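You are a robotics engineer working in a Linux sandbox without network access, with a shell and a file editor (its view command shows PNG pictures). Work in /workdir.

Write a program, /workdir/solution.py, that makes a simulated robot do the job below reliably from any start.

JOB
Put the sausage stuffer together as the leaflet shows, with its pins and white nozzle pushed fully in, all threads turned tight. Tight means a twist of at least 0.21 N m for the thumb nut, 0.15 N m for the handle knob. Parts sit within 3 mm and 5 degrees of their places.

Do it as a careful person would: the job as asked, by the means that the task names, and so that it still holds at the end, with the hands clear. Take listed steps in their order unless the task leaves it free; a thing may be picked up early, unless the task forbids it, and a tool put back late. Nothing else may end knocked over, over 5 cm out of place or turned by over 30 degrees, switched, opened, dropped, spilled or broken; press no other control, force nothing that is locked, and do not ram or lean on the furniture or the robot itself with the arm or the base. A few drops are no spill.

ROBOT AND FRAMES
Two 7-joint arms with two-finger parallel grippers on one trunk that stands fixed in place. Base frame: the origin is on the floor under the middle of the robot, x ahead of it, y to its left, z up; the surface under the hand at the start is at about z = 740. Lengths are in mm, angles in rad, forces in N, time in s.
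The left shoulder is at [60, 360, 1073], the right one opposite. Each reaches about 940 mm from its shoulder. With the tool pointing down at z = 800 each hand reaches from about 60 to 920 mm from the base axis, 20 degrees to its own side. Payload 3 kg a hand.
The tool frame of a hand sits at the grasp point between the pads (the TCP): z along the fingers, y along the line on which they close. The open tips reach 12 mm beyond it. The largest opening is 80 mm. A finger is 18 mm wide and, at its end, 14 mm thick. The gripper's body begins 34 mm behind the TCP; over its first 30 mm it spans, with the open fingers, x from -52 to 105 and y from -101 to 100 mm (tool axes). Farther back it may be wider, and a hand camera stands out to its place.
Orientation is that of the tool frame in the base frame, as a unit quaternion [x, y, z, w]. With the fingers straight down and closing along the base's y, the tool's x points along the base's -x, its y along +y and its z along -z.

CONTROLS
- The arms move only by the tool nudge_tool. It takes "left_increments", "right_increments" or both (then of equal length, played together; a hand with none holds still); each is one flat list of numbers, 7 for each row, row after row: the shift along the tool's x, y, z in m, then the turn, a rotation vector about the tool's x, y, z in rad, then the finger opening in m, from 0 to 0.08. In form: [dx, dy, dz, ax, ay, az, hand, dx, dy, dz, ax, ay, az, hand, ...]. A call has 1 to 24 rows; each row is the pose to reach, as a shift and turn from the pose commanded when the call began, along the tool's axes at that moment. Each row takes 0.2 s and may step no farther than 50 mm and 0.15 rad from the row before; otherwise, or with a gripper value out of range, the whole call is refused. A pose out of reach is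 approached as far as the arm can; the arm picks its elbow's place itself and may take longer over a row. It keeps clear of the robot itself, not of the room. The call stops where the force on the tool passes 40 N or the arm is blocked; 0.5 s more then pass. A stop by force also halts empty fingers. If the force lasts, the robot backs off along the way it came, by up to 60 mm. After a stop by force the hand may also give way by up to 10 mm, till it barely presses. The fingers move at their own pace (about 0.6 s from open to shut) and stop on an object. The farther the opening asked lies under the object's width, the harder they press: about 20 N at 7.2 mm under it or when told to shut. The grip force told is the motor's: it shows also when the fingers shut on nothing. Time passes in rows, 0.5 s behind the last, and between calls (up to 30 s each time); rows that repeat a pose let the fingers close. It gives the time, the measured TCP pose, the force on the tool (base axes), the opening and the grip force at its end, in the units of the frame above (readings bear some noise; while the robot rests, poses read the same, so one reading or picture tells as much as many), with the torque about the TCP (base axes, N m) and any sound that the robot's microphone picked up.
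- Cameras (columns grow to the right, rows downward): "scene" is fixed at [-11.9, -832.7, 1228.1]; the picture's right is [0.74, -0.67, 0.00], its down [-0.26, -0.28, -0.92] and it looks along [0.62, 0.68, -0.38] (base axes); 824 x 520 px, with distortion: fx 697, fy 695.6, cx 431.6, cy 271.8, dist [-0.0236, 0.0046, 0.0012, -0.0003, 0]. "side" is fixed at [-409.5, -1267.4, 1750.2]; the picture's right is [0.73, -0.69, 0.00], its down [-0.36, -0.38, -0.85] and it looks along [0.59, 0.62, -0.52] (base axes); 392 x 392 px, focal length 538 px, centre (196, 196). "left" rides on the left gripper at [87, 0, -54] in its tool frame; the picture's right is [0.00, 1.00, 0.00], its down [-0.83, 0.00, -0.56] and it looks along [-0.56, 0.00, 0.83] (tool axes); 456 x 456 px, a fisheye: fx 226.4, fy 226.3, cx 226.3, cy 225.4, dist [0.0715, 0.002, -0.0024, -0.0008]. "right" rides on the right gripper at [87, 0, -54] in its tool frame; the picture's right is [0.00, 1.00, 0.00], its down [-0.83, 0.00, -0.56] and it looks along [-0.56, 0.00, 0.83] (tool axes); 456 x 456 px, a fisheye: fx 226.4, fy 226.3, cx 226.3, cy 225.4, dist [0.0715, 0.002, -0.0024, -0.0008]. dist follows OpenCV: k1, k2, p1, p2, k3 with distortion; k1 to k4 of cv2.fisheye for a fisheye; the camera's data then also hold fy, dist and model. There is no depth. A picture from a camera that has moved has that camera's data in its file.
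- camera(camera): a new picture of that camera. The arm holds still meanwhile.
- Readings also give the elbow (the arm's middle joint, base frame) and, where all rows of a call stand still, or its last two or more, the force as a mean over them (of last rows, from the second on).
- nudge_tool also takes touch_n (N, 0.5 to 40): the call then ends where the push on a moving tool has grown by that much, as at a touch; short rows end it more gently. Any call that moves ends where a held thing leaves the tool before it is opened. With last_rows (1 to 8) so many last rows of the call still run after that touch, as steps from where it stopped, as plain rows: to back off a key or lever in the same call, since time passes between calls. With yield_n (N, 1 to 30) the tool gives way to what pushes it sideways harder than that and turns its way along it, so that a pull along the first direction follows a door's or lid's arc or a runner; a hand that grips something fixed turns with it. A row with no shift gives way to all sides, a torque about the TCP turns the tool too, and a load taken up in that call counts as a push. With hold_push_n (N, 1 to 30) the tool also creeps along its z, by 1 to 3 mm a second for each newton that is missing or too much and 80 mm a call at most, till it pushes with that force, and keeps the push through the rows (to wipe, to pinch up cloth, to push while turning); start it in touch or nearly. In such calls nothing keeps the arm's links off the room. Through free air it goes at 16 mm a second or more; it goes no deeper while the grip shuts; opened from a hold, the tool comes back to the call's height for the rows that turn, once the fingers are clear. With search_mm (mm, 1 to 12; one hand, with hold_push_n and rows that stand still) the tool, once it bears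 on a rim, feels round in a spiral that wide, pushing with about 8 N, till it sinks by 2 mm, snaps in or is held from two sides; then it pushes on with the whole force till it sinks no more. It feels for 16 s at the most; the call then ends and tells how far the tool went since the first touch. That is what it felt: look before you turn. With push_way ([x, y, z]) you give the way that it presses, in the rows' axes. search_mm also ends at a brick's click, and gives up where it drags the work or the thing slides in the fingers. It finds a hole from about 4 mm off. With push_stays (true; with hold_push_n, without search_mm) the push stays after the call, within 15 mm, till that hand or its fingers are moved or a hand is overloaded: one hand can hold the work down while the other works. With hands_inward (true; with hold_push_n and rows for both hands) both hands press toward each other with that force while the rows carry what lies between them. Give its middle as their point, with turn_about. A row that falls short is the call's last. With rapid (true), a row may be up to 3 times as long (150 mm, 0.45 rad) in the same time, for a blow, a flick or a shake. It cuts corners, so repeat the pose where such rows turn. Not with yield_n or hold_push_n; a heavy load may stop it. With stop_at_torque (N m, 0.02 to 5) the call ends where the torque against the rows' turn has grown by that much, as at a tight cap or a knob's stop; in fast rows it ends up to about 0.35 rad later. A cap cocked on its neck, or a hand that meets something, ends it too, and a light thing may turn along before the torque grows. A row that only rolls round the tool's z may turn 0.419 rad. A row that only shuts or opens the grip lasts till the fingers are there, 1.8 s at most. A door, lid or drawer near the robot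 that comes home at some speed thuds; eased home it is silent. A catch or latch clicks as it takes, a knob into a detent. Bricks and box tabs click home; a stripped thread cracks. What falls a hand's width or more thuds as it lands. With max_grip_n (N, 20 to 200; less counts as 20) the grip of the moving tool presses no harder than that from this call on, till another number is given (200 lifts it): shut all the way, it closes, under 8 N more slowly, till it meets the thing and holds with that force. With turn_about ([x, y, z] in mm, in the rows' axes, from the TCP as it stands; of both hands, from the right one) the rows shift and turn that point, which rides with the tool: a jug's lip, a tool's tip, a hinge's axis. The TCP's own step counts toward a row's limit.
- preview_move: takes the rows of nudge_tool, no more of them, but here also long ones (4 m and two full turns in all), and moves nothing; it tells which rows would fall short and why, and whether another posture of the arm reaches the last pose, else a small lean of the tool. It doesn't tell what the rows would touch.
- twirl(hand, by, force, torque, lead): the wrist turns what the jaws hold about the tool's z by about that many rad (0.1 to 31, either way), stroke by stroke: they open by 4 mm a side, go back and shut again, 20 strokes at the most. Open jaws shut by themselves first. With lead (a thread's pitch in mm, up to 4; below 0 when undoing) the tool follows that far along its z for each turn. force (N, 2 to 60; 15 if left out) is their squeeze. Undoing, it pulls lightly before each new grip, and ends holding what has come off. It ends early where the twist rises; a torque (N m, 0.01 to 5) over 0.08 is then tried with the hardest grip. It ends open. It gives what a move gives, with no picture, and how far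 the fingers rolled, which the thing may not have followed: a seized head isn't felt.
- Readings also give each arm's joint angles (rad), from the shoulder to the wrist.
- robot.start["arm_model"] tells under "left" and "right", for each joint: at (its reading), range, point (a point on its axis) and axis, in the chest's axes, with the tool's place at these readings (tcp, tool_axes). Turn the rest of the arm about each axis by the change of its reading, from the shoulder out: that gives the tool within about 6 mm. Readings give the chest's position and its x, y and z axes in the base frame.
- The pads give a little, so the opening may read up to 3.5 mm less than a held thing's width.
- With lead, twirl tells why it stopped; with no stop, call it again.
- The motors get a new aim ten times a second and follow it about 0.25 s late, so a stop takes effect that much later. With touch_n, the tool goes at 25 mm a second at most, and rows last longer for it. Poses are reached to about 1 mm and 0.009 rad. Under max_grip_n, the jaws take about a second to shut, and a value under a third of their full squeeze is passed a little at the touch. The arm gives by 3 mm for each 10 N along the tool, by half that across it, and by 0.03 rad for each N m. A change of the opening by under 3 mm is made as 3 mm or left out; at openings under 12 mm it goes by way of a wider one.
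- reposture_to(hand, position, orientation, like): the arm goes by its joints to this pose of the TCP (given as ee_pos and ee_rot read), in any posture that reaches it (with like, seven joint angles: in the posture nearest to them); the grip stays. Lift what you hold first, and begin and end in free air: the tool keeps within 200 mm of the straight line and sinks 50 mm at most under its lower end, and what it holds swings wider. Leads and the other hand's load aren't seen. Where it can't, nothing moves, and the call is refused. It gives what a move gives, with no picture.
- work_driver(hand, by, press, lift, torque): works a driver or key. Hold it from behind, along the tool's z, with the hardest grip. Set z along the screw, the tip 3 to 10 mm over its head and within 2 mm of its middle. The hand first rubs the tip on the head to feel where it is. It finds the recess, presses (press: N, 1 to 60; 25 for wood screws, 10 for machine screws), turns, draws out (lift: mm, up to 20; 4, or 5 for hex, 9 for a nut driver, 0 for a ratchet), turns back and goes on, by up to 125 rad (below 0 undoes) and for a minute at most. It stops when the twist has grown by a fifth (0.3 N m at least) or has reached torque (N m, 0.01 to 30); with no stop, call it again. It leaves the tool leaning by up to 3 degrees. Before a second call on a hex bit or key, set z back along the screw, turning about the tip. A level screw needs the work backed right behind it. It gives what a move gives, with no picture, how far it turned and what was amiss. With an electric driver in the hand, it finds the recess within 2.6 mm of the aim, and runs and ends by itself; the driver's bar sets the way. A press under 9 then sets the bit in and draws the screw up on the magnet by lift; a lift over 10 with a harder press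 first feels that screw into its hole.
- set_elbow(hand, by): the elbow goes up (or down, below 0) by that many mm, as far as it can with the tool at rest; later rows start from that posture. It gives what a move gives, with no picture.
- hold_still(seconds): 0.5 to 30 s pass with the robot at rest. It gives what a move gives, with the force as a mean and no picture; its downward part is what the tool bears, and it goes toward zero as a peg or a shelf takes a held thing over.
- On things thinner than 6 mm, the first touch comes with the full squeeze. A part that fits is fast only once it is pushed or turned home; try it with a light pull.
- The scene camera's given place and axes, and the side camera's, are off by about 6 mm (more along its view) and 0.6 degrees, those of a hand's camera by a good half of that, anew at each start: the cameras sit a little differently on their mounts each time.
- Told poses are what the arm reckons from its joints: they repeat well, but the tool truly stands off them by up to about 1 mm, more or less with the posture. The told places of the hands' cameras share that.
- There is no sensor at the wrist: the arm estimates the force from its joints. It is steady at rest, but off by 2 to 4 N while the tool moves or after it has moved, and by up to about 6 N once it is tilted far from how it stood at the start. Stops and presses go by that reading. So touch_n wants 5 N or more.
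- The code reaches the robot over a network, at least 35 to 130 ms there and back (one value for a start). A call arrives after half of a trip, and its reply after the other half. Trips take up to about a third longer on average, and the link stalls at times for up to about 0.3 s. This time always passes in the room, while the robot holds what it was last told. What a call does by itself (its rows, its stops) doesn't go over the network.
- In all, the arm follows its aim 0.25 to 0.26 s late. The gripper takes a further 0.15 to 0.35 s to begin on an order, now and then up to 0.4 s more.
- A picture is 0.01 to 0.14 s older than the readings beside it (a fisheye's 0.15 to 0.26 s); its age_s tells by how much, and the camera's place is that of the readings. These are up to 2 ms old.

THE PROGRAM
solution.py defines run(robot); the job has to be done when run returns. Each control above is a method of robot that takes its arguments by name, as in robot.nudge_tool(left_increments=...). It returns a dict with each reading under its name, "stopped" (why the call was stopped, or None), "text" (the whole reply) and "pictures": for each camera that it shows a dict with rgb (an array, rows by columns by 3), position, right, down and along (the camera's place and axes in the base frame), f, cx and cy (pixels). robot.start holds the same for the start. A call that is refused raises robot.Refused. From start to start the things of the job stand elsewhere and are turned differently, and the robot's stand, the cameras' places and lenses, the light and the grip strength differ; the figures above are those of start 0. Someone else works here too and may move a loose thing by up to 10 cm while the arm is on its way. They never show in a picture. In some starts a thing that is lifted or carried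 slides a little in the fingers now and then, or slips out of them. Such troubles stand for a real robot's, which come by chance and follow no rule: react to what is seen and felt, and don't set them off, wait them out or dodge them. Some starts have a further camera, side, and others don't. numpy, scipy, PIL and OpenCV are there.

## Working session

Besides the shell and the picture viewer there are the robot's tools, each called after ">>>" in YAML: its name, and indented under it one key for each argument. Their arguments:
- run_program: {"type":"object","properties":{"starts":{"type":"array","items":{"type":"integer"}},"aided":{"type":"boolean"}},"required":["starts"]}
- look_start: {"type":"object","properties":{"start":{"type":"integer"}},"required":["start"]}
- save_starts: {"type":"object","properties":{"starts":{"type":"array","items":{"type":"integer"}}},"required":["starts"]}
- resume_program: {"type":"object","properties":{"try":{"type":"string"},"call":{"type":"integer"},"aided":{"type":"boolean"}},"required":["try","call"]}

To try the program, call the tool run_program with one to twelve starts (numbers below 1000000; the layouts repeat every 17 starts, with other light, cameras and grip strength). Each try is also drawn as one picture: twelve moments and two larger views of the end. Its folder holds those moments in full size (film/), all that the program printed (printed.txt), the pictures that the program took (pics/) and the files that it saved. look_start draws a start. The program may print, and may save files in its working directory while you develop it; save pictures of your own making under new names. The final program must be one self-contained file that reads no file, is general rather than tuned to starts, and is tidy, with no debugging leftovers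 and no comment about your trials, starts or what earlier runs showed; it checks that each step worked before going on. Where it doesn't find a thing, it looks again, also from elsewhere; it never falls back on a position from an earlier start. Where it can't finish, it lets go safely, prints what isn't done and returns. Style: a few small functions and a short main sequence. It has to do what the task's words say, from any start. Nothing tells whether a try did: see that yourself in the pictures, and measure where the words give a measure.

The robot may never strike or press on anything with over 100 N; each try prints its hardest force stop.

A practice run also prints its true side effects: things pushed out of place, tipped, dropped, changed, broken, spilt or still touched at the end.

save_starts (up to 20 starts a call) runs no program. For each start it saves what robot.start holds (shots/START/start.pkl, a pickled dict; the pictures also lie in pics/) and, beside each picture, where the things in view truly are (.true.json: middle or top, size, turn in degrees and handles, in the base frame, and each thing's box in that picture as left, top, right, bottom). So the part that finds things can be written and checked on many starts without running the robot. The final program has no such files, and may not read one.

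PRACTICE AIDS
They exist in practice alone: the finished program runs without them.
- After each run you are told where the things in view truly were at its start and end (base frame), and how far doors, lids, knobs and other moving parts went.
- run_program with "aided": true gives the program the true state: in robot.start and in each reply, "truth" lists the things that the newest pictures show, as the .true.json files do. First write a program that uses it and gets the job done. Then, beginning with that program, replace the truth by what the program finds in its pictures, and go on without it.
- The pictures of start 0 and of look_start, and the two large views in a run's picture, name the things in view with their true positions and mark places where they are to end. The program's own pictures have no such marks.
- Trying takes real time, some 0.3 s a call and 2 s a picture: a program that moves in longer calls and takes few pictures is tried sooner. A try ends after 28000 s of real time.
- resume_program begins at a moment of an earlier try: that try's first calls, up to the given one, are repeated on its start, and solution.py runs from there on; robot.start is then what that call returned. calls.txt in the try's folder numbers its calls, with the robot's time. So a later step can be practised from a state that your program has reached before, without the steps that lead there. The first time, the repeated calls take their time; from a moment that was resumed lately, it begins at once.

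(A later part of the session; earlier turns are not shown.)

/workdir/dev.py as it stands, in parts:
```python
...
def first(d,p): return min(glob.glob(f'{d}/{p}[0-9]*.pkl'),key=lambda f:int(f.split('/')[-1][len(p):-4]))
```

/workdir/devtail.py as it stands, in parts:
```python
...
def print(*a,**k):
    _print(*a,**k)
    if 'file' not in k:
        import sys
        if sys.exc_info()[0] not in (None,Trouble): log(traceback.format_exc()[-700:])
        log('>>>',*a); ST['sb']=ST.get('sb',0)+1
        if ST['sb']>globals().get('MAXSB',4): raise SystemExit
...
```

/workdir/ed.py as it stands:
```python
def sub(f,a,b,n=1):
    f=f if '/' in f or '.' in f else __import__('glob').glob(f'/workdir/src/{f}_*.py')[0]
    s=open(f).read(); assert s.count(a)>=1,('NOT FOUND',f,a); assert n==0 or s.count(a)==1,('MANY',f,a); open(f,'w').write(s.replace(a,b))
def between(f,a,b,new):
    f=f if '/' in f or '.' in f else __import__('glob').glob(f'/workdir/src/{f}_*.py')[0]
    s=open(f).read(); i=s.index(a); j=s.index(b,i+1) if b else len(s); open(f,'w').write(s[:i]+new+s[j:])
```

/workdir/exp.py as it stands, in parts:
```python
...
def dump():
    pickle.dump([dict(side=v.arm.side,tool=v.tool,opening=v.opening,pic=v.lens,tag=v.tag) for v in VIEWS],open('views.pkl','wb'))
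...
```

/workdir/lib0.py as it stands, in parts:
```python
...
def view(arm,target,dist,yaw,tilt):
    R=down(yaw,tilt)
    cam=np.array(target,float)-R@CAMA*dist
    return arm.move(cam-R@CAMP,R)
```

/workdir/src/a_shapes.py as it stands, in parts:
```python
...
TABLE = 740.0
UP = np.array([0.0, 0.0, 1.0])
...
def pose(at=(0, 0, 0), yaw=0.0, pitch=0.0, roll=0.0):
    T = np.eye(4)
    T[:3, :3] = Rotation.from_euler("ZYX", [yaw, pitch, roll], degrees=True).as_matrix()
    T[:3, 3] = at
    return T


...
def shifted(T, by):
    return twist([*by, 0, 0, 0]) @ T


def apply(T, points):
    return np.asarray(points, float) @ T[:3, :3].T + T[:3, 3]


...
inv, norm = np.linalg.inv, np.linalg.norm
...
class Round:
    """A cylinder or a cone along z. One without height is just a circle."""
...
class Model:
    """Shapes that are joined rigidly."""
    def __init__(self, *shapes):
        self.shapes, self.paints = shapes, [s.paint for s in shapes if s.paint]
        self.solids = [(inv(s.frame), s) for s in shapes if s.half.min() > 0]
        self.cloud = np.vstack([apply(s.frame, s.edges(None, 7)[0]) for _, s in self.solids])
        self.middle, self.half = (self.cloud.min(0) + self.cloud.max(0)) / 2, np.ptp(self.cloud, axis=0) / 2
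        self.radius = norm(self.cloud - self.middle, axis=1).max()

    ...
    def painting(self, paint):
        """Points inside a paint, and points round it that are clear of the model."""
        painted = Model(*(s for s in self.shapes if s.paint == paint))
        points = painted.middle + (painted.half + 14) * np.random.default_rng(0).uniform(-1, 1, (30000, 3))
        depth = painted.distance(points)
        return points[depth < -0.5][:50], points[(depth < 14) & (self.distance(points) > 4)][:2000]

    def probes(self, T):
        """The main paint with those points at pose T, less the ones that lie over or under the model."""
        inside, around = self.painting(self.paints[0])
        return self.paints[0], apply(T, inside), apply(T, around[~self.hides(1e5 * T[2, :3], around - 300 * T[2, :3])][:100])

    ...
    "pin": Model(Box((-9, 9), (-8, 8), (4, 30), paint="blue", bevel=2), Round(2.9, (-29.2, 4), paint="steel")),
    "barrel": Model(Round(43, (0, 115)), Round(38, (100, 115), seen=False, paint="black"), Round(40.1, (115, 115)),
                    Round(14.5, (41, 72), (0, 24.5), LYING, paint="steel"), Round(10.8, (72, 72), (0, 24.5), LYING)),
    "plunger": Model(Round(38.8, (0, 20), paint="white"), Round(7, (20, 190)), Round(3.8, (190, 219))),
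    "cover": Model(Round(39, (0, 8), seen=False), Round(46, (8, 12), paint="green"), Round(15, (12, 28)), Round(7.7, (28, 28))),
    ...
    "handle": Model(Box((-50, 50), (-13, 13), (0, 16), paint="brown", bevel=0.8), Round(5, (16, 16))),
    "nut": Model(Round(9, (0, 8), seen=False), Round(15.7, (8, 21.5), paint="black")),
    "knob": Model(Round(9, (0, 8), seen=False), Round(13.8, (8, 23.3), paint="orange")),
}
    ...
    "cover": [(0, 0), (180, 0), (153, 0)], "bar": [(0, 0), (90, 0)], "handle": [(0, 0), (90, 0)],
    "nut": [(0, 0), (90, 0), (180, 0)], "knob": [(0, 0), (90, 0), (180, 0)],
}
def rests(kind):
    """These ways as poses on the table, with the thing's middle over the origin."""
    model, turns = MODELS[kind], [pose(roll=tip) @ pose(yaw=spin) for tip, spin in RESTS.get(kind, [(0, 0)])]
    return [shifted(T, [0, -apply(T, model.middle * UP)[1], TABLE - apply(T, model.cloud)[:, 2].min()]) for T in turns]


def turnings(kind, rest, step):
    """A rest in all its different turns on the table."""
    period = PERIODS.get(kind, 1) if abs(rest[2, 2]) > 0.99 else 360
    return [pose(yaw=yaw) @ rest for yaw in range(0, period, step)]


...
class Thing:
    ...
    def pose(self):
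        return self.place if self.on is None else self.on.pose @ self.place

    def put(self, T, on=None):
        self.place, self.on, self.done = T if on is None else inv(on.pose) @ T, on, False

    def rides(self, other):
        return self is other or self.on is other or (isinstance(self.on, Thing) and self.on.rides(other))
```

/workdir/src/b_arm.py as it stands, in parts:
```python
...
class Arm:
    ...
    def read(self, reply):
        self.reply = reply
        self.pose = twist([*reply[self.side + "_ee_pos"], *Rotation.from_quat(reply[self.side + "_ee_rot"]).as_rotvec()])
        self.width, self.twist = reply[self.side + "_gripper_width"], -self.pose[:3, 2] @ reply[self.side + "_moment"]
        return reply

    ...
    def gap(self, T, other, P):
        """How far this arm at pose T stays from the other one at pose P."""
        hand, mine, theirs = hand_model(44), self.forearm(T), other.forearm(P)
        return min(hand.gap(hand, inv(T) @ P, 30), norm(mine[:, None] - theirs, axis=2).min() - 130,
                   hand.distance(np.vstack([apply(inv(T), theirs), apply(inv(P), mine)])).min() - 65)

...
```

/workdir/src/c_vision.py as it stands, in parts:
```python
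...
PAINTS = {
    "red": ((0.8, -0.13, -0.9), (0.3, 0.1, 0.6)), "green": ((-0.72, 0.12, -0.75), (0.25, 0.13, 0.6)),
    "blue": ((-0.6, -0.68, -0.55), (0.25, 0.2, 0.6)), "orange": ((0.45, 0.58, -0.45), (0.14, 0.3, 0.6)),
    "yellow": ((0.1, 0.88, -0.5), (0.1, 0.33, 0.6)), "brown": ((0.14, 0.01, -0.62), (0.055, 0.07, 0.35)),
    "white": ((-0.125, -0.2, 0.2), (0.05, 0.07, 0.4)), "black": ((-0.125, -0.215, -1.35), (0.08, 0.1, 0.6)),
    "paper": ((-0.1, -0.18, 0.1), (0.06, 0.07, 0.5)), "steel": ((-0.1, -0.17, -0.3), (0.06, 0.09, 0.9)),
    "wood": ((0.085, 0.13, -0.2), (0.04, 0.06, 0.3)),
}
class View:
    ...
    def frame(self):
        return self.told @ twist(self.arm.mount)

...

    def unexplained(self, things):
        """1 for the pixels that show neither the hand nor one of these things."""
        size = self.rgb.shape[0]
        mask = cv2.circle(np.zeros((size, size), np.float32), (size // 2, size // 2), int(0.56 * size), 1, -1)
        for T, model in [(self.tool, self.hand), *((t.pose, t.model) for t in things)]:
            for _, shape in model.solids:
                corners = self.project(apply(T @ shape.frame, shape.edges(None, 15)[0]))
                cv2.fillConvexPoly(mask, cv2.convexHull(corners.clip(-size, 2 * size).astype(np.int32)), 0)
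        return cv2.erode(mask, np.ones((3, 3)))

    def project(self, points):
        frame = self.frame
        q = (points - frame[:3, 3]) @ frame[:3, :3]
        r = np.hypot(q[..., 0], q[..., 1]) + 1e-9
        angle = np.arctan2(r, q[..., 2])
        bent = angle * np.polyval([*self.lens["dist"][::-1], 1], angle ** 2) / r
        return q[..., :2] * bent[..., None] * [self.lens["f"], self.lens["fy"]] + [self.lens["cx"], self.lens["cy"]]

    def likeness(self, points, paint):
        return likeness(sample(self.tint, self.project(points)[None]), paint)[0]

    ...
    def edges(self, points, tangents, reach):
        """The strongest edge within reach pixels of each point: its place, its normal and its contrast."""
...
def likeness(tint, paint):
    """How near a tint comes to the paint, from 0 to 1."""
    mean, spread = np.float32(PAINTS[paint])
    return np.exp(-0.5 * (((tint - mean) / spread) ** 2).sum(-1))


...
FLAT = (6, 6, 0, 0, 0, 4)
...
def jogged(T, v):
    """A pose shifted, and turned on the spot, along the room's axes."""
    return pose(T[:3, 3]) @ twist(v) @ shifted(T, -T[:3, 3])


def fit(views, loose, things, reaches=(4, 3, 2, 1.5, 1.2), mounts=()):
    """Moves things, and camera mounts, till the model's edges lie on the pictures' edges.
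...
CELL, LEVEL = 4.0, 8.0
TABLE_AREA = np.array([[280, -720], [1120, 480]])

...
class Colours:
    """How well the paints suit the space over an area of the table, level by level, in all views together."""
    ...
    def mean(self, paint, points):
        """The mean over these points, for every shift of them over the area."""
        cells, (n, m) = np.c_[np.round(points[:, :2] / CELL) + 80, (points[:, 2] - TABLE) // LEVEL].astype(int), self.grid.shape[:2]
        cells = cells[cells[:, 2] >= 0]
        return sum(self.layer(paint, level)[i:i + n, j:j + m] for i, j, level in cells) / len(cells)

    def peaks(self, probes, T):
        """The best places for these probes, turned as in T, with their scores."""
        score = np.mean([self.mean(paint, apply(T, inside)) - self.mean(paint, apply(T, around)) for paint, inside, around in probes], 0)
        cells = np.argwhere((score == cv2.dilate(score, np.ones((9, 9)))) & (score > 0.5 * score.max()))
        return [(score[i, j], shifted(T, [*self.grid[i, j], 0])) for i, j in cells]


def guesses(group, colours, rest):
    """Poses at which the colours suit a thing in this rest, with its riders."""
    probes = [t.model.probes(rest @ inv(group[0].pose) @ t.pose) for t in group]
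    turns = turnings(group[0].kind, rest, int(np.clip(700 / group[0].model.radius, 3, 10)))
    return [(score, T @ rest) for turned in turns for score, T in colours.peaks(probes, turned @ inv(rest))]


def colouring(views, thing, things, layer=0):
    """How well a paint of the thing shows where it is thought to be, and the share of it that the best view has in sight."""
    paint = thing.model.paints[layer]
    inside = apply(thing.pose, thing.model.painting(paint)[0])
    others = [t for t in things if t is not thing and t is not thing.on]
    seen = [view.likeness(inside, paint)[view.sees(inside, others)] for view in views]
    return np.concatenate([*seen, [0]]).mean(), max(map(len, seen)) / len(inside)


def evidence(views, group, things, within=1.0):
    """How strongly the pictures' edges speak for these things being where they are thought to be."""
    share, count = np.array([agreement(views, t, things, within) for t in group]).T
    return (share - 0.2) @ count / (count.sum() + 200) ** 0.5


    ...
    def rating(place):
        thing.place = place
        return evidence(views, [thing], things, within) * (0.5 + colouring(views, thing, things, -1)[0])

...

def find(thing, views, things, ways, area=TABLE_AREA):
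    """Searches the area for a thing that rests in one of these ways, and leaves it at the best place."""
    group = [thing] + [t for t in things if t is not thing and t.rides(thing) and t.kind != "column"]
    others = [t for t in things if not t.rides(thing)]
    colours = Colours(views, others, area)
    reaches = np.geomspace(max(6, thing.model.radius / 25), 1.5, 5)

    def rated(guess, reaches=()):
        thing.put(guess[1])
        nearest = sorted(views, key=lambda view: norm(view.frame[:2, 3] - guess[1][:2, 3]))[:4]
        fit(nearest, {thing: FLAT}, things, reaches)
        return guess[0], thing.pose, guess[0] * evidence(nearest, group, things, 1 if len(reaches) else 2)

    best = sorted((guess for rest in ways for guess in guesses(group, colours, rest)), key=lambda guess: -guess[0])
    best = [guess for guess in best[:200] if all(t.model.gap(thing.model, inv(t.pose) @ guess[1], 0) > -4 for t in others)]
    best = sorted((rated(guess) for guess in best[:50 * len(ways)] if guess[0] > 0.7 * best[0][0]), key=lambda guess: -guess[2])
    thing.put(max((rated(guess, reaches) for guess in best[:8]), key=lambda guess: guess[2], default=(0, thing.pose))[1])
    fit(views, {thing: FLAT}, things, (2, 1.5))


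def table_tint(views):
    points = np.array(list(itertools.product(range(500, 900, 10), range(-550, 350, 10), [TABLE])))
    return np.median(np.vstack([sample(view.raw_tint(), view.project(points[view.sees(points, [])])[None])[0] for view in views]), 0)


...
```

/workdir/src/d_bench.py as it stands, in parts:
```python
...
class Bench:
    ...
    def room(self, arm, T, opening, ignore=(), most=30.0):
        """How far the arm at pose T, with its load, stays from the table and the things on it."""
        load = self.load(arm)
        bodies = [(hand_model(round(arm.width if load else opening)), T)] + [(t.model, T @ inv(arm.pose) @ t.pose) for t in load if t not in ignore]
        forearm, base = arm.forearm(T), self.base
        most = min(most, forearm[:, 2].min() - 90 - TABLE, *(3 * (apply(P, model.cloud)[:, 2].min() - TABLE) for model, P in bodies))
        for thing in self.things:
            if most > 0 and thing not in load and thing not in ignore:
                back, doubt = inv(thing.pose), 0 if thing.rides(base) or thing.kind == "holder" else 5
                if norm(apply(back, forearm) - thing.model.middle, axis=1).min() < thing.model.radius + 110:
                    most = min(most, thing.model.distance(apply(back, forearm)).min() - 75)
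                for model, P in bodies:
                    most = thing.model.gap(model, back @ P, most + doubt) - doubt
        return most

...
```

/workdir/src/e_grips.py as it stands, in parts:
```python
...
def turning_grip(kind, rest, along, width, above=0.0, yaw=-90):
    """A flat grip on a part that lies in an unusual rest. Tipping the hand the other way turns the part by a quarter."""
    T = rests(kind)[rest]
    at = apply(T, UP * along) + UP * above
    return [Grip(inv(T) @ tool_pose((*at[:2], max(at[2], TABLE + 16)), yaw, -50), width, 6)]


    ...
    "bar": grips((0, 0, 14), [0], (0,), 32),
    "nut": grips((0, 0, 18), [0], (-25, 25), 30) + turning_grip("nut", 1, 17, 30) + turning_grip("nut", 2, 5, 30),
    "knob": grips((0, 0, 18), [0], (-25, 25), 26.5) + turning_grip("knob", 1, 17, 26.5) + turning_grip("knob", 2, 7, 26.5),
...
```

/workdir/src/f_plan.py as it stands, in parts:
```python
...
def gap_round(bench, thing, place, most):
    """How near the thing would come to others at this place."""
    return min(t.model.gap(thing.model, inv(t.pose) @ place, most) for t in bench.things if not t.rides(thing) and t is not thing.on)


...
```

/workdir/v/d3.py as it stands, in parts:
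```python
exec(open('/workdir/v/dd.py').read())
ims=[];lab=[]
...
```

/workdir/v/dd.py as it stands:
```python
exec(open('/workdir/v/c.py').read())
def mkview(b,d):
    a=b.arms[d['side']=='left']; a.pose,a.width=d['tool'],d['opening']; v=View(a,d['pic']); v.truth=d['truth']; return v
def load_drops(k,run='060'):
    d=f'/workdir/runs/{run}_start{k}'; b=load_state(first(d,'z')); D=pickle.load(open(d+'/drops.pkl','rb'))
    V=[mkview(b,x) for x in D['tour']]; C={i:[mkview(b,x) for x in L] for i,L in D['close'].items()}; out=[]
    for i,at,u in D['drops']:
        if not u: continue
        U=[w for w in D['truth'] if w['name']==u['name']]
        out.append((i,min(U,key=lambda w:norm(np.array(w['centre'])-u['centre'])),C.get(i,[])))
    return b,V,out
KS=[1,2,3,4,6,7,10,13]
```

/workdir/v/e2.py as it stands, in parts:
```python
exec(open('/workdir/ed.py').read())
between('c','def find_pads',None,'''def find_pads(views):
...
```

View /workdir/v/a.png

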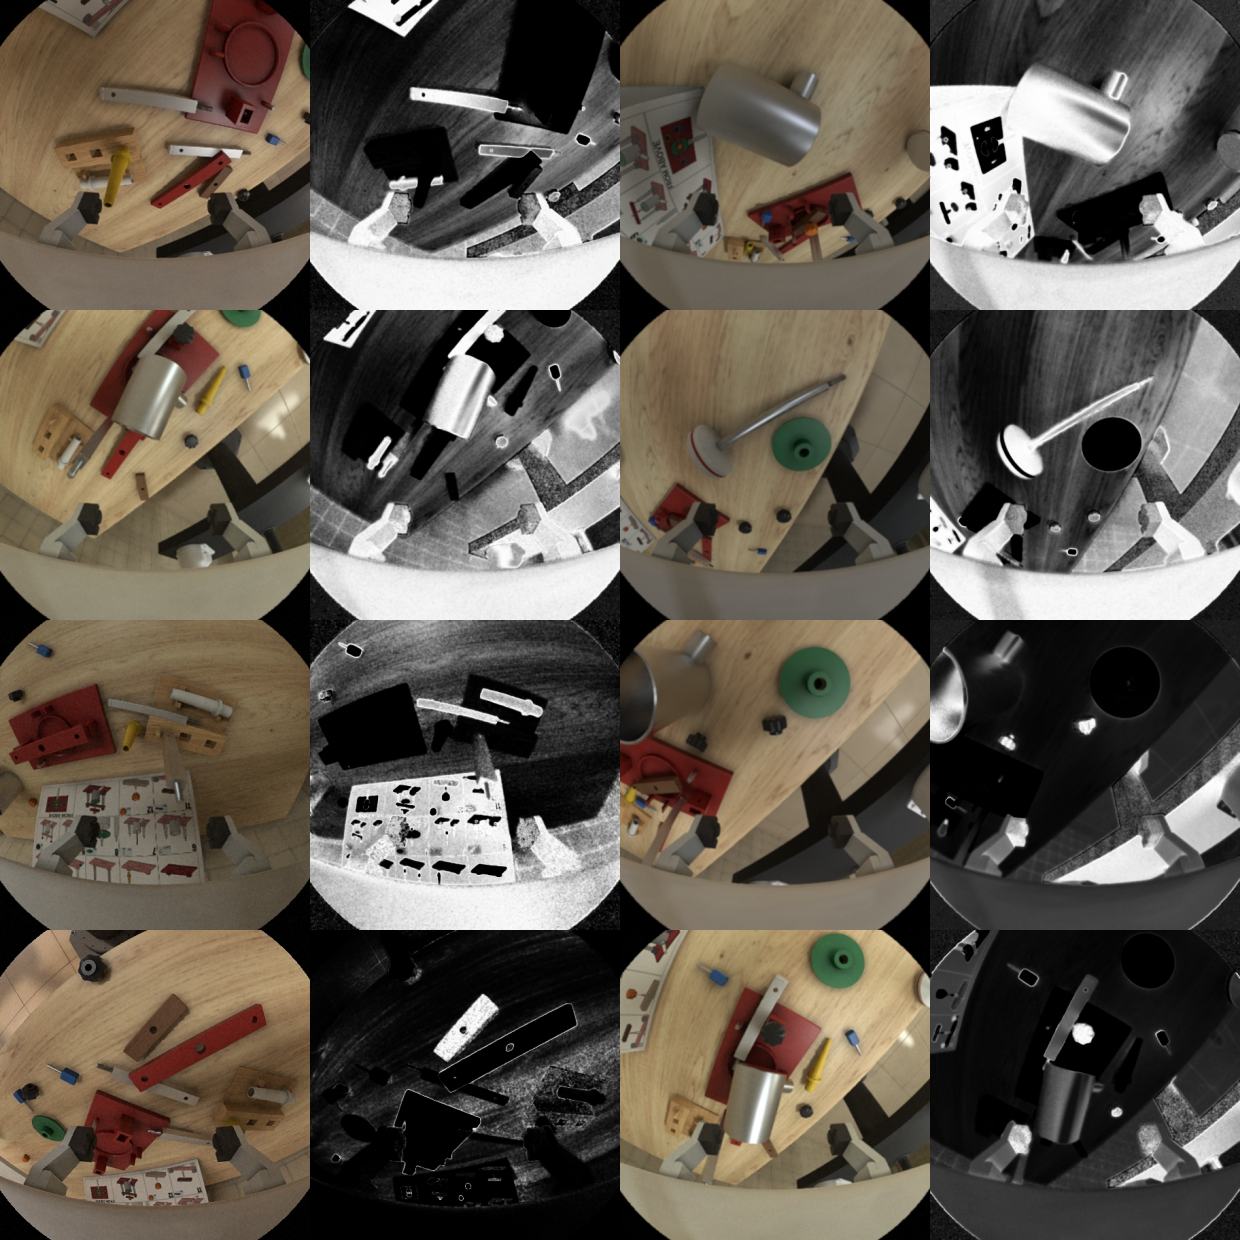

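```bash
cd /workdir; export OMP_NUM_THREADS=1; cp -r src v/src_ctx8; cat > v/e3.py <<'E'
exec(open('/workdir/ed.py').read())
sub('a','''        self.cloud = np.vstack([apply(s.frame, s.edges(None, 7)[0]) for _, s in self.solids])
''','''        clouds = [apply(s.frame, s.edges(None, 7)[0]) for _, s in self.solids]
        self.cloud, self.splits = np.vstack(clouds), np.cumsum([len(cloud) for cloud in clouds])[:-1]
''')
sub('a','''    def probes(self, T):
        """The main paint with those points at pose T, less the ones that lie over or under the model."""
        inside, around = self.painting(self.paints[0])
        return self.paints[0], apply(T, inside), apply''','''    def probes(self, T, paint):
        """The paint with those points at pose T, less the ones that lie over or under the model."""
        inside, around = self.painting(paint)
        return paint, apply(T, inside), apply''')
sub('a','''        self.shapes, self.paints = shapes, [s.paint for s in shapes if s.paint]''','''        self.shapes, self.paints = shapes, list(dict.fromkeys(s.paint for s in shapes if s.paint))''')
sub('a','''Model(Round(43, (0, 115)), Round(38, (100, 115), seen=False, paint="black"), Round(40.1, (115, 115)),''','''Model(Round(38, (100, 115), seen=False, paint="black"), Round(43, (0, 115), paint="metal"), Round(40.1, (115, 115)),''')
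sub('a','''Round(7, (20, 190)), Round(3.8, (190, 219))''','''Round(7, (20, 190), paint="metal"), Round(3.8, (190, 219))''')
sub('a','''Model(Round(9, (0, 8), seen=False), Round(15.7, (8, 21.5), paint="black"))''','''Model(Round(8, (0, 8), seen=False), Round(15.7, (8, 21.5), paint="black"))''')
sub('a','''Model(Round(9, (0, 8), seen=False), Round(13.8''','''Model(Round(8, (0, 8), seen=False), Round(13.8''')
sub('a','''"nut": [(0, 0), (90, 0), (180, 0)]''','''"nut": [(0, 0), (51, 0), (90, 0), (180, 0)]''')
sub('e','''turning_grip("nut", 1, 17, 30) + turning_grip("nut", 2, 5, 30)''','''turning_grip("nut", 2, 17, 30) + turning_grip("nut", 3, 5, 30)''')
sub('c','''    "wood": ((0.085, 0.13, -0.2), (0.04, 0.06, 0.3)),''','''    "metal": ((-0.1, -0.17, -0.3), (0.06, 0.09, 0.9)), "wood": ((0.085, 0.13, -0.2), (0.04, 0.06, 0.3)),''')
between('c','    def unexplained','    def project','''    def silhouette(self, model, T):
        size = self.rgb.shape[0]
        mask, pixels = np.zeros((size, size), np.uint8), 8 * self.project(apply(T, model.cloud)).clip(-size, 2 * size)
        for corners in np.split(pixels.astype(np.int32), model.splits):
            cv2.fillConvexPoly(mask, cv2.convexHull(corners), 1, shift=3)
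        return mask

    def unexplained(self, things):
        """1 for the pixels that show neither the hand nor one of these things."""
        size = self.rgb.shape[0]
        mask = cv2.circle(np.zeros((size, size), np.float32), (size // 2, size // 2), int(0.56 * size), 1, -1)
        for model, T in [(self.hand, self.tool), *((t.model, t.pose) for t in things)]:
            mask *= 1 - self.silhouette(model, T)
        return cv2.erode(mask, np.ones((3, 3)))

''')
between('c','def guesses','def colouring','''def guesses(thing, colours, rest, painted):
    """Poses at which the colours suit a thing in this rest, judged by some paints of it and its riders."""
    probes = [t.model.probes(rest @ inv(thing.pose) @ t.pose, paint) for t, paint in painted]
    turns = turnings(thing.kind, rest, int(np.clip(700 / thing.model.radius, 3, 10)))
    return [(score, T @ rest) for turned in turns for score, T in colours.peaks(probes, turned @ inv(rest))]


''')
between('c','def find(','def table_tint','''def find(thing, views, things):
    """Searches the table for a thing that rests in its usual way, and leaves it at the best place."""
    group = [thing] + [t for t in things if t is not thing and t.rides(thing) and t.kind != "column"]
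    others = [t for t in things if not t.rides(thing)]
    reaches = np.geomspace(max(6, thing.model.radius / 25), 1.5, 5)

    def rated(guess, reaches=()):
        thing.put(guess[1])
        nearest = sorted(views, key=lambda view: norm(view.frame[:2, 3] - guess[1][:2, 3]))[:4]
        fit(nearest, {thing: FLAT}, things, reaches)
        return guess[0], thing.pose, guess[0] * evidence(nearest, group, things, 1 if len(reaches) else 2)

    best = guesses(thing, Colours(views, others, TABLE_AREA), rests(thing.kind)[0], [(t, t.model.paints[0]) for t in group])
    best = [guess for guess in sorted(best, key=lambda guess: -guess[0])[:200] if gap_to(others, thing.model, guess[1], 0) > -4]
    best = sorted((rated(guess) for guess in best[:50] if guess[0] > 0.7 * best[0][0]), key=lambda guess: -guess[2])
    thing.put(max((rated(guess, reaches) for guess in best[:8]), key=lambda guess: guess[2], default=(0, thing.pose))[1])
    fit(views, {thing: FLAT}, things, (2, 1.5))


def lookalikes(part, things):
    """The other things that have a colour like one of the part's."""
    return [t for t in things if t is not part and any(
        a == "paper" or likeness(np.float32(PAINTS[a][0]), b) > 0.1 for a in t.model.paints for b in part.model.paints)]


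def fallen_guesses(part, views, things, area):
    """Poses in any rest, on the table or on other things, at which the colours suit the part; the best first."""
    colours, others = Colours(views, lookalikes(part, things), area), [t for t in things if t is not part]
    ways = [shifted(rest, height * UP) for rest in rests(part.kind) for height in LEDGES]
    found = (guess for way in ways for guess in guesses(part, colours, way, [(part, paint) for paint in part.model.paints]))
    for _, T in sorted(found, key=lambda guess: -guess[0])[:2000]:
        if -10 < gap_to(others, part.model, T, 12) < (np.inf if clearance(part.model, T) < 1 else 12):
            yield T


def climb(rating, T, middle, axes):
    """Shifts a pose, and turns it about a middle, in ever smaller steps while its rating grows."""
    best, scale = rating(T), 1
    for _ in range(80):
        steps = [sign * scale * (4 if axis < 3 else 0.15) * np.eye(6)[axis] for axis in axes for sign in (-1, 1)]
        score, P = max(((rating(P), P) for P in (jogged(T @ pose(middle), v) @ pose(-middle) for v in steps)), key=lambda pair: pair[0])
        best, T, scale = (score, P, scale) if score > best else (best, T, scale / 2)
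        if scale < 0.05:
            break
    return best, T


def match(part, views, things, poses):
    """Leaves the part where its silhouette covers its colours best. Returns how well they fill it, from -1 to 1."""
    model, others = part.model, [t for t in things if t is not part]
    masks = [view.unexplained(lookalikes(part, things)) for view in views]
    patches = [np.tanh(6 * np.max([likeness(view.tint, paint) for paint in model.paints], 0) ** 0.5 - 2.5) * mask for view, mask in zip(views, masks)]

    def covered(T, images=patches):
        shadows = [view.silhouette(model, T) for view in views]
        return sum(cv2.mean(image, shadow)[0] * cv2.countNonZero(shadow) for image, shadow in zip(images, shadows))

    poses = sorted(poses, key=covered, reverse=True)
    flat = [climb(covered, T, model.middle, (0, 1, 5)) for T in [T for T in poses if clearance(model, T) < 1][:12]]
    free = [climb(covered, T, model.middle, range(6)) for T in poses[:8]]
    free = [(score / 1.05, T) for score, T in free if clearance(model, T) > -3 and -6 < gap_to(others, model, T, 5) < 5]
    part.put(max(flat + free, key=lambda pair: pair[0], default=(0, part.pose))[1])
    return covered(part.pose) / (covered(part.pose, masks) + 100)


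''')
sub('c','''TABLE_AREA = np''','''LEDGES = (0, 16, 32, 56, 128, 176)  # heights at which a part may come to lie
TABLE_AREA = np''')
sub('a','''def turnings(''','''def clearance(model, T):
    return apply(T, model.cloud)[:, 2].min() - TABLE


def gap_to(things, model, T, most):
    """How near a model at pose T comes to these things; up to most."""
    return min((t.model.gap(model, inv(t.pose) @ T, most) for t in things), default=most)


def turnings(''')
sub('a','''TABLE - apply(T, model.cloud)[:, 2].min()]) for T in turns]''','''-clearance(model, T)]) for T in turns]''')
sub('d','''3 * (apply(P, model.cloud)[:, 2].min() - TABLE) for model, P in bodies''','''3 * clearance(model, P) for model, P in bodies''')
sub('f','''    return min(t.model.gap(thing.model, inv(t.pose) @ place, most) for t in bench.things if not t.rides(thing) and t is not thing.on)''','''    return gap_to([t for t in bench.things if not t.rides(thing) and t is not thing.on], thing.model, place, most)''')
E
python v/e3.py; cat > v/d4.py <<'E'
exec(open('/workdir/v/dd.py').read())
import sys,time
for k in KS[int(sys.argv[1])::2]:
    b,V,L=load_drops(k); ims=[]; lab=[]
    for i,u,C in L: b.things[i].put(pose())
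    for rnd in (0,1):
      for i,u,C in L:
        t=b.things[i]; c=np.array(u['centre'][:2]); t0=time.time()
        if not C: continue
        if rnd:
            g=next(fallen_guesses(t,V[:8],b.things,TABLE_AREA),pose()); e1=norm(apply(g,t.model.middle)[:2]-c); t1=time.time()-t0
        r=match(t,C,b.things,list(itertools.islice(fallen_guesses(t,C,b.things,np.array([c-60,c+60])),300)))
        if rnd:
            e=apply(t.pose,t.model.middle)-u['centre']; tip=np.degrees(np.arccos(t.pose[2,2]))
            print(k,t.kind,'tilt',u['tilt'],'tour %.0f'%e1,'fill %.2f'%r,'err',e.round(),'tip %.0f'%tip,'low %.0f'%clearance(t.model,t.pose),'%.0f/%.0fs'%(t1,time.time()-t0-t1),flush=True)
    pickle.dump([t.pose for t in b.things],open(f'/workdir/v/ref{k}.pkl','wb'))
E
timeout 570 python v/d4.py 0 > v/o0 2>&1 & timeout 570 python v/d4.py 1 > v/o1 2>&1; wait; cat v/o0 v/o1 | sed 's/  */ /g; s/\[ /[/; s/\.\([] ]\)/\1/g; s/-0\([] ]\)/0\1/g' | sort -k2,2 -s | awk '{printf "%s%s",$0,(NR%2?" | ":"\n")}'
```

```text
 r=match(t,C,b.things,list(itertools.islice(fallen_guesses(t,C,b.things,np.array([c-60,c+60])),300))) |  ~~~~^^^^^^^^^^^^^^^^^^^^^^^^^^^^^^^^^^^^^^^^^^^^^^^^^^^^^^^^^^^^^^^^^^^^^^^^^^
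 ~~~~~~^^^^^^^^^^^^^^^^^^^^^^^^^^^^^^^^^^^^ |  ~~~~~~~^^^^^^^^^^^^^^^^^^^^^^^^^^^^^^^^^^^^^^^^^^^^^^^^^^^^^^^^^^^^^^^^^^^^
 ~~~~~~~~~~~~~^^^^^^^^^^^^^^^^^^^^^^^^^^^^ |  ~~~~~~~~~^^^^^^^^^^^^^^^^^^^^^^^^^
 ~~~~~~~~~~~~~~~~~~~~~~~~~~~~~~~~~~~~~~~~~~~~~~~~~~~~~~~~~~~~~~~~~~~~~~~~~^~~~~~~~~~~~ |  r=match(t,C,b.things,list(itertools.islice(fallen_guesses(t,C,b.things,np.array([c-60,c+60])),300)))
 ~~~~^^^^^^^^^^^^^^^^^^^^^^^^^^^^^^^^^^^^^^^^^^^^^^^^^^^^^^^^^^^^^^^^^^^^^^^^^^ |  ~~~~~~^^^^^^^^^^^^^^^^^^^^^^^^^^^^^^^^^^^^
 ~~~~~~~^^^^^^^^^^^^^^^^^^^^^^^^^^^^^^^^^^^^^^^^^^^^^^^^^^^^^^^^^^^^^^^^^^^^ |  ~~~~~~~~~~~~~^^^^^^^^^^^^^^^^^^^^^^^^^^^^
 ~~~~~~~~~^^^^^^^^^^^^^^^^^^^^^^^^^ |  ~~~~~~~~~~~~~~~~~~~~~~~~~~~~~~~~~~~~~~~~~~~~~~~~~~~~~~~~~~~~~~~~~~~~~~~~~^~~~~~~~~~~~
 File "/workdir/src/c_vision.py", line 299, in fallen_guesses |  File "/workdir/src/c_vision.py", line 298, in <genexpr>
 File "/workdir/src/c_vision.py", line 242, in guesses |  File "/workdir/src/c_vision.py", line 233, in peaks
 File "/workdir/src/c_vision.py", line 229, in mean |  File "/workdir/src/c_vision.py", line 299, in fallen_guesses
 File "/workdir/src/c_vision.py", line 298, in <genexpr> |  File "/workdir/src/c_vision.py", line 242, in guesses
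 File "/workdir/src/c_vision.py", line 233, in peaks |  File "/workdir/src/c_vision.py", line 229, in mean
 File "/workdir/v/d4.py", line 12, in <module> |  File "/workdir/v/d4.py", line 12, in <module>
Traceback (most recent call last): | Traceback (most recent call last):
ZeroDivisionError: division by zero | ZeroDivisionError: division by zero
 return sum(self.layer(paint, level)[i:i + n, j:j + m] for i, j, level in cells) / len(cells) |  return sum(self.layer(paint, level)[i:i + n, j:j + m] for i, j, level in cells) / len(cells)
```

```bash
cd /workdir; export OMP_NUM_THREADS=1; python - <<'E'
exec(open('/workdir/ed.py').read())
sub('c','in cells) / len(cells)','in cells) / max(len(cells), 1)')
E
cat > v/r4.sh <<'E'
timeout 570 python $1 0 > v/o0 2>v/err0 & timeout 570 python $1 1 > v/o1 2>v/err1; wait; tail -n 4 v/err0 v/err1; cat v/o0 v/o1 | sed 's/  */ /g; s/\[ /[/; s/\.\([] ]\)/\1/g; s/-0\([] ]\)/0\1/g' | sort -k2,2 -s | awk '{printf "%s%s",$0,(NR%2?" | ":"\n")}'
E
bash v/r4.sh v/d4.py
```

```text
==> v/err0 <==
/workdir/v/d4.py:14: RuntimeWarning: invalid value encountered in arccos
  e=apply(t.pose,t.model.middle)-u['centre']; tip=np.degrees(np.arccos(t.pose[2,2]))

==> v/err1 <==
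3 bar tilt 0 tour 4 fill 0.71 err [0 0 0] tip 0 low 0 2/2s | 6 bar tilt 6 tour 10 fill 0.74 err [0 -2 -11] tip 0 low 0 2/2s
10 bar tilt 0 tour 24 fill 0.62 err [1 -22 0] tip 0 low 0 2/2s | 2 bar tilt 5 tour 5 fill 0.51 err [1 0 -8] tip 0 low 0 2/2s
13 bar tilt 0 tour 52 fill -0.71 err [-690 147 -796] tip 0 low -740 2/2s | 1 barrel tilt 18 tour 229 fill -0.37 err [-717 147 -768] tip 0 low -740 10/3s
3 barrel tilt 0 tour 192 fill 0.80 err [0 1 0] tip 0 low 0 11/3s | 6 barrel tilt 64 tour 734 fill 0.58 err [-1 -9 -2] tip 86 low 28 10/3s
10 barrel tilt 90 tour 540 fill 0.64 err [-1 1 0] tip 90 low 0 10/3s | 4 barrel tilt 0 tour 291 fill 0.61 err [-1 0 0] tip 0 low 0 10/3s
7 barrel tilt 0 tour 6 fill 0.72 err [-1 1 0] tip 0 low 0 10/3s | 1 column tilt 0 tour 428 fill 0.45 err [-58 -34 0] tip 5 low 6 3/2s
3 column tilt 0 tour 586 fill -0.17 err [2 0 -6] tip 0 low 0 3/2s | 6 column tilt 0 tour 526 fill 0.55 err [-113 -46 -56] tip nan low 0 3/3s
6 column tilt 84 tour 371 fill 0.89 err [2 0 -1] tip 84 low 7 3/2s | 10 column tilt 0 tour 409 fill 0.68 err [-143 -19 -97] tip 90 low 0 3/3s
10 column tilt 84 tour 520 fill 0.57 err [0 0 2] tip 83 low -1 3/1s | 2 column tilt 90 tour 580 fill 0.38 err [-68 -52 81] tip 0 low 0 3/2s
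2 column tilt 83 tour 496 fill 0.68 err [-10 -8 12] tip 87 low 13 3/2s | 4 column tilt 0 tour 436 fill 0.14 err [-56 54 2] tip 8 low 18 3/1s
4 column tilt 0 tour 592 fill 0.14 err [-69 -12 30] tip 13 low 36 3/2s | 7 column tilt 0 tour 1042 fill 0.38 err [-67 -11 41] tip 11 low 47 3/2s
13 column tilt 84 tour 409 fill 0.40 err [-2 0 -9] tip 90 low 0 3/2s | 13 column tilt 0 tour 401 fill 0.53 err [-59 -24 -30] tip 0 low 0 3/2s
3 cover tilt 38 tour 4 fill 0.87 err [-1 6 -6] tip 138 low -2 1/1s | 6 cover tilt 0 tour 1 fill 0.88 err [2 0 0] tip 0 low 0 1/1s
2 cover tilt 0 tour 2 fill 0.86 err [0 1 0] tip 0 low 0 1/1s | 4 cover tilt 0 tour 1 fill 0.85 err [0 0 0] tip 0 low 0 1/1s
7 cover tilt 0 tour 4 fill 0.88 err [0 0 0] tip 0 low 0 1/1s | 1 handle tilt 180 tour 2 fill 0.51 err [2 1 0] tip 0 low 0 1/1s
3 handle tilt 0 tour 2 fill 0.60 err [0 2 6] tip 85 low 24 1/1s | 6 handle tilt 0 tour 1 fill 0.30 err [0 0 0] tip 0 low 0 1/1s
10 handle tilt 0 tour 2 fill 0.02 err [1 -2 -19] tip 90 low 0 1/1s | 2 handle tilt 0 tour 1 fill 0.13 err [0 1 0] tip 0 low 0 1/1s
4 handle tilt 0 tour 5 fill 0.59 err [0 3 -19] tip 90 low 0 1/1s | 7 handle tilt 180 tour 1 fill 0.30 err [0 0 0] tip 0 low 0 1/1s
13 handle tilt 0 tour 3 fill 0.22 err [0 0 0] tip 0 low 0 1/1s | 1 knob tilt 90 tour 1 fill 0.79 err [0 0 1] tip 90 low 0 1/1s
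3 knob tilt 90 tour 1 fill 0.71 err [0 0 1] tip 90 low 0 1/1s | 10 knob tilt 0 tour 2 fill 0.70 err [0 4 -40] tip 0 low 0 1/1s
2 knob tilt 90 tour 1 fill 0.83 err [1 0 1] tip 90 low 0 1/1s | 4 knob tilt 90 tour 0 fill 0.80 err [0 0 1] tip 90 low 0 1/1s
7 knob tilt 0 tour 4 fill 0.77 err [0 1 0] tip 0 low 0 1/1s | 1 nut tilt 0 tour 5 fill 0.66 err [-2 0 3] tip 62 low -1 2/1s
1 nut tilt 90 tour 5 fill 0.24 err [2 2 0] tip 90 low 0 2/1s | 3 nut tilt 51 tour 1 fill 0.66 err [-4 -2 2] tip 90 low 0 2/1s
6 nut tilt 0 tour 6 fill 0.73 err [0 0 4] tip 90 low 0 2/1s | 6 nut tilt 10 tour 2 fill 0.74 err [4 -2 0] tip 55 low 53 2/1s
2 nut tilt 90 tour 4 fill 0.29 err [-1 -3 0] tip 90 low 0 2/1s | 2 nut tilt 180 tour 2 fill 0.58 err [-4 -2 3] tip 51 low 0 1/1s
4 nut tilt 51 tour 2 fill 0.05 err [2 -4 2] tip 90 low 0 2/1s | 4 nut tilt 90 tour 1 fill 0.23 err [-2 -4 0] tip 90 low 0 2/1s
7 nut tilt 90 tour 4 fill 0.20 err [-3 -3 0] tip 90 low 0 2/1s | 13 nut tilt 90 tour 6 fill 0.16 err [-1 0 0] tip 90 low 0 1/1s
1 pin tilt 0 tour 2 fill 0.69 err [0 -2 0] tip 90 low 0 3/1s | 6 pin tilt 0 tour 3 fill 0.74 err [1 -1 0] tip 90 low 0 2/1s
10 pin tilt 0 tour 3 fill 0.74 err [-1 0 0] tip 90 low 0 2/1s | 10 pin tilt 0 tour 343 fill 0.53 err [1 -2 0] tip 90 low 16 2/1s
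7 pin tilt 0 tour 2 fill 0.81 err [-3 0 0] tip 90 low 0 2/2s | 7 pin tilt 180 tour 2 fill 0.79 err [-2 0 0] tip 90 low 0 2/1s
13 pin tilt 0 tour 2 fill 0.76 err [-3 -2 0] tip 90 low 0 2/1s | 13 pin tilt 0 tour 4 fill 0.76 err [-2 0 0] tip 90 low 0 2/1s
1 plunger tilt 15 tour 506 fill 0.86 err [0 0 2] tip 14 low 18 3/2s | 3 plunger tilt 87 tour 475 fill 0.53 err [-2 3 -4] tip 94 low 7 3/2s
6 plunger tilt 0 tour 4 fill 0.87 err [1 -1 0] tip 0 low 0 3/3s | 10 plunger tilt 100 tour 215 fill 0.63 err [-44 -35 1] tip 100 low 0 3/2s
2 plunger tilt 0 tour 5 fill 0.82 err [0 0 0] tip 0 low 0 3/2s | 4 plunger tilt 100 tour 600 fill 0.66 err [-1 0 1] tip 100 low 0 3/2s
7 plunger tilt 104 tour 737 fill 0.42 err [0 0 0] tip 103 low 1 3/2s | 3 yellow nozzle tilt 97 tour 2 fill 0.64 err [0 -1 0] tip 97 low 0 1/1s
6 yellow nozzle tilt 97 tour 3 fill 0.64 err [2 -2 0] tip 97 low 0 1/1s | 10 yellow nozzle tilt 97 tour 8 fill 0.91 err [-1 1 3] tip 97 low 11 1/1s
2 yellow nozzle tilt 0 tour 3 fill 0.75 err [0 0 -4] tip 0 low 27 1/2s | 4 yellow nozzle tilt 78 tour 1 fill 0.89 err [-2 0 3] tip 76 low 1 1/1s
7 yellow nozzle tilt 0 tour 1 fill 0.67 err [0 0 0] tip 0 low 0 1/1s | 13 yellow nozzle tilt 0 tour 2 fill 0.65 err [-1 1 0] tip 0 low 0 1/1s
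```

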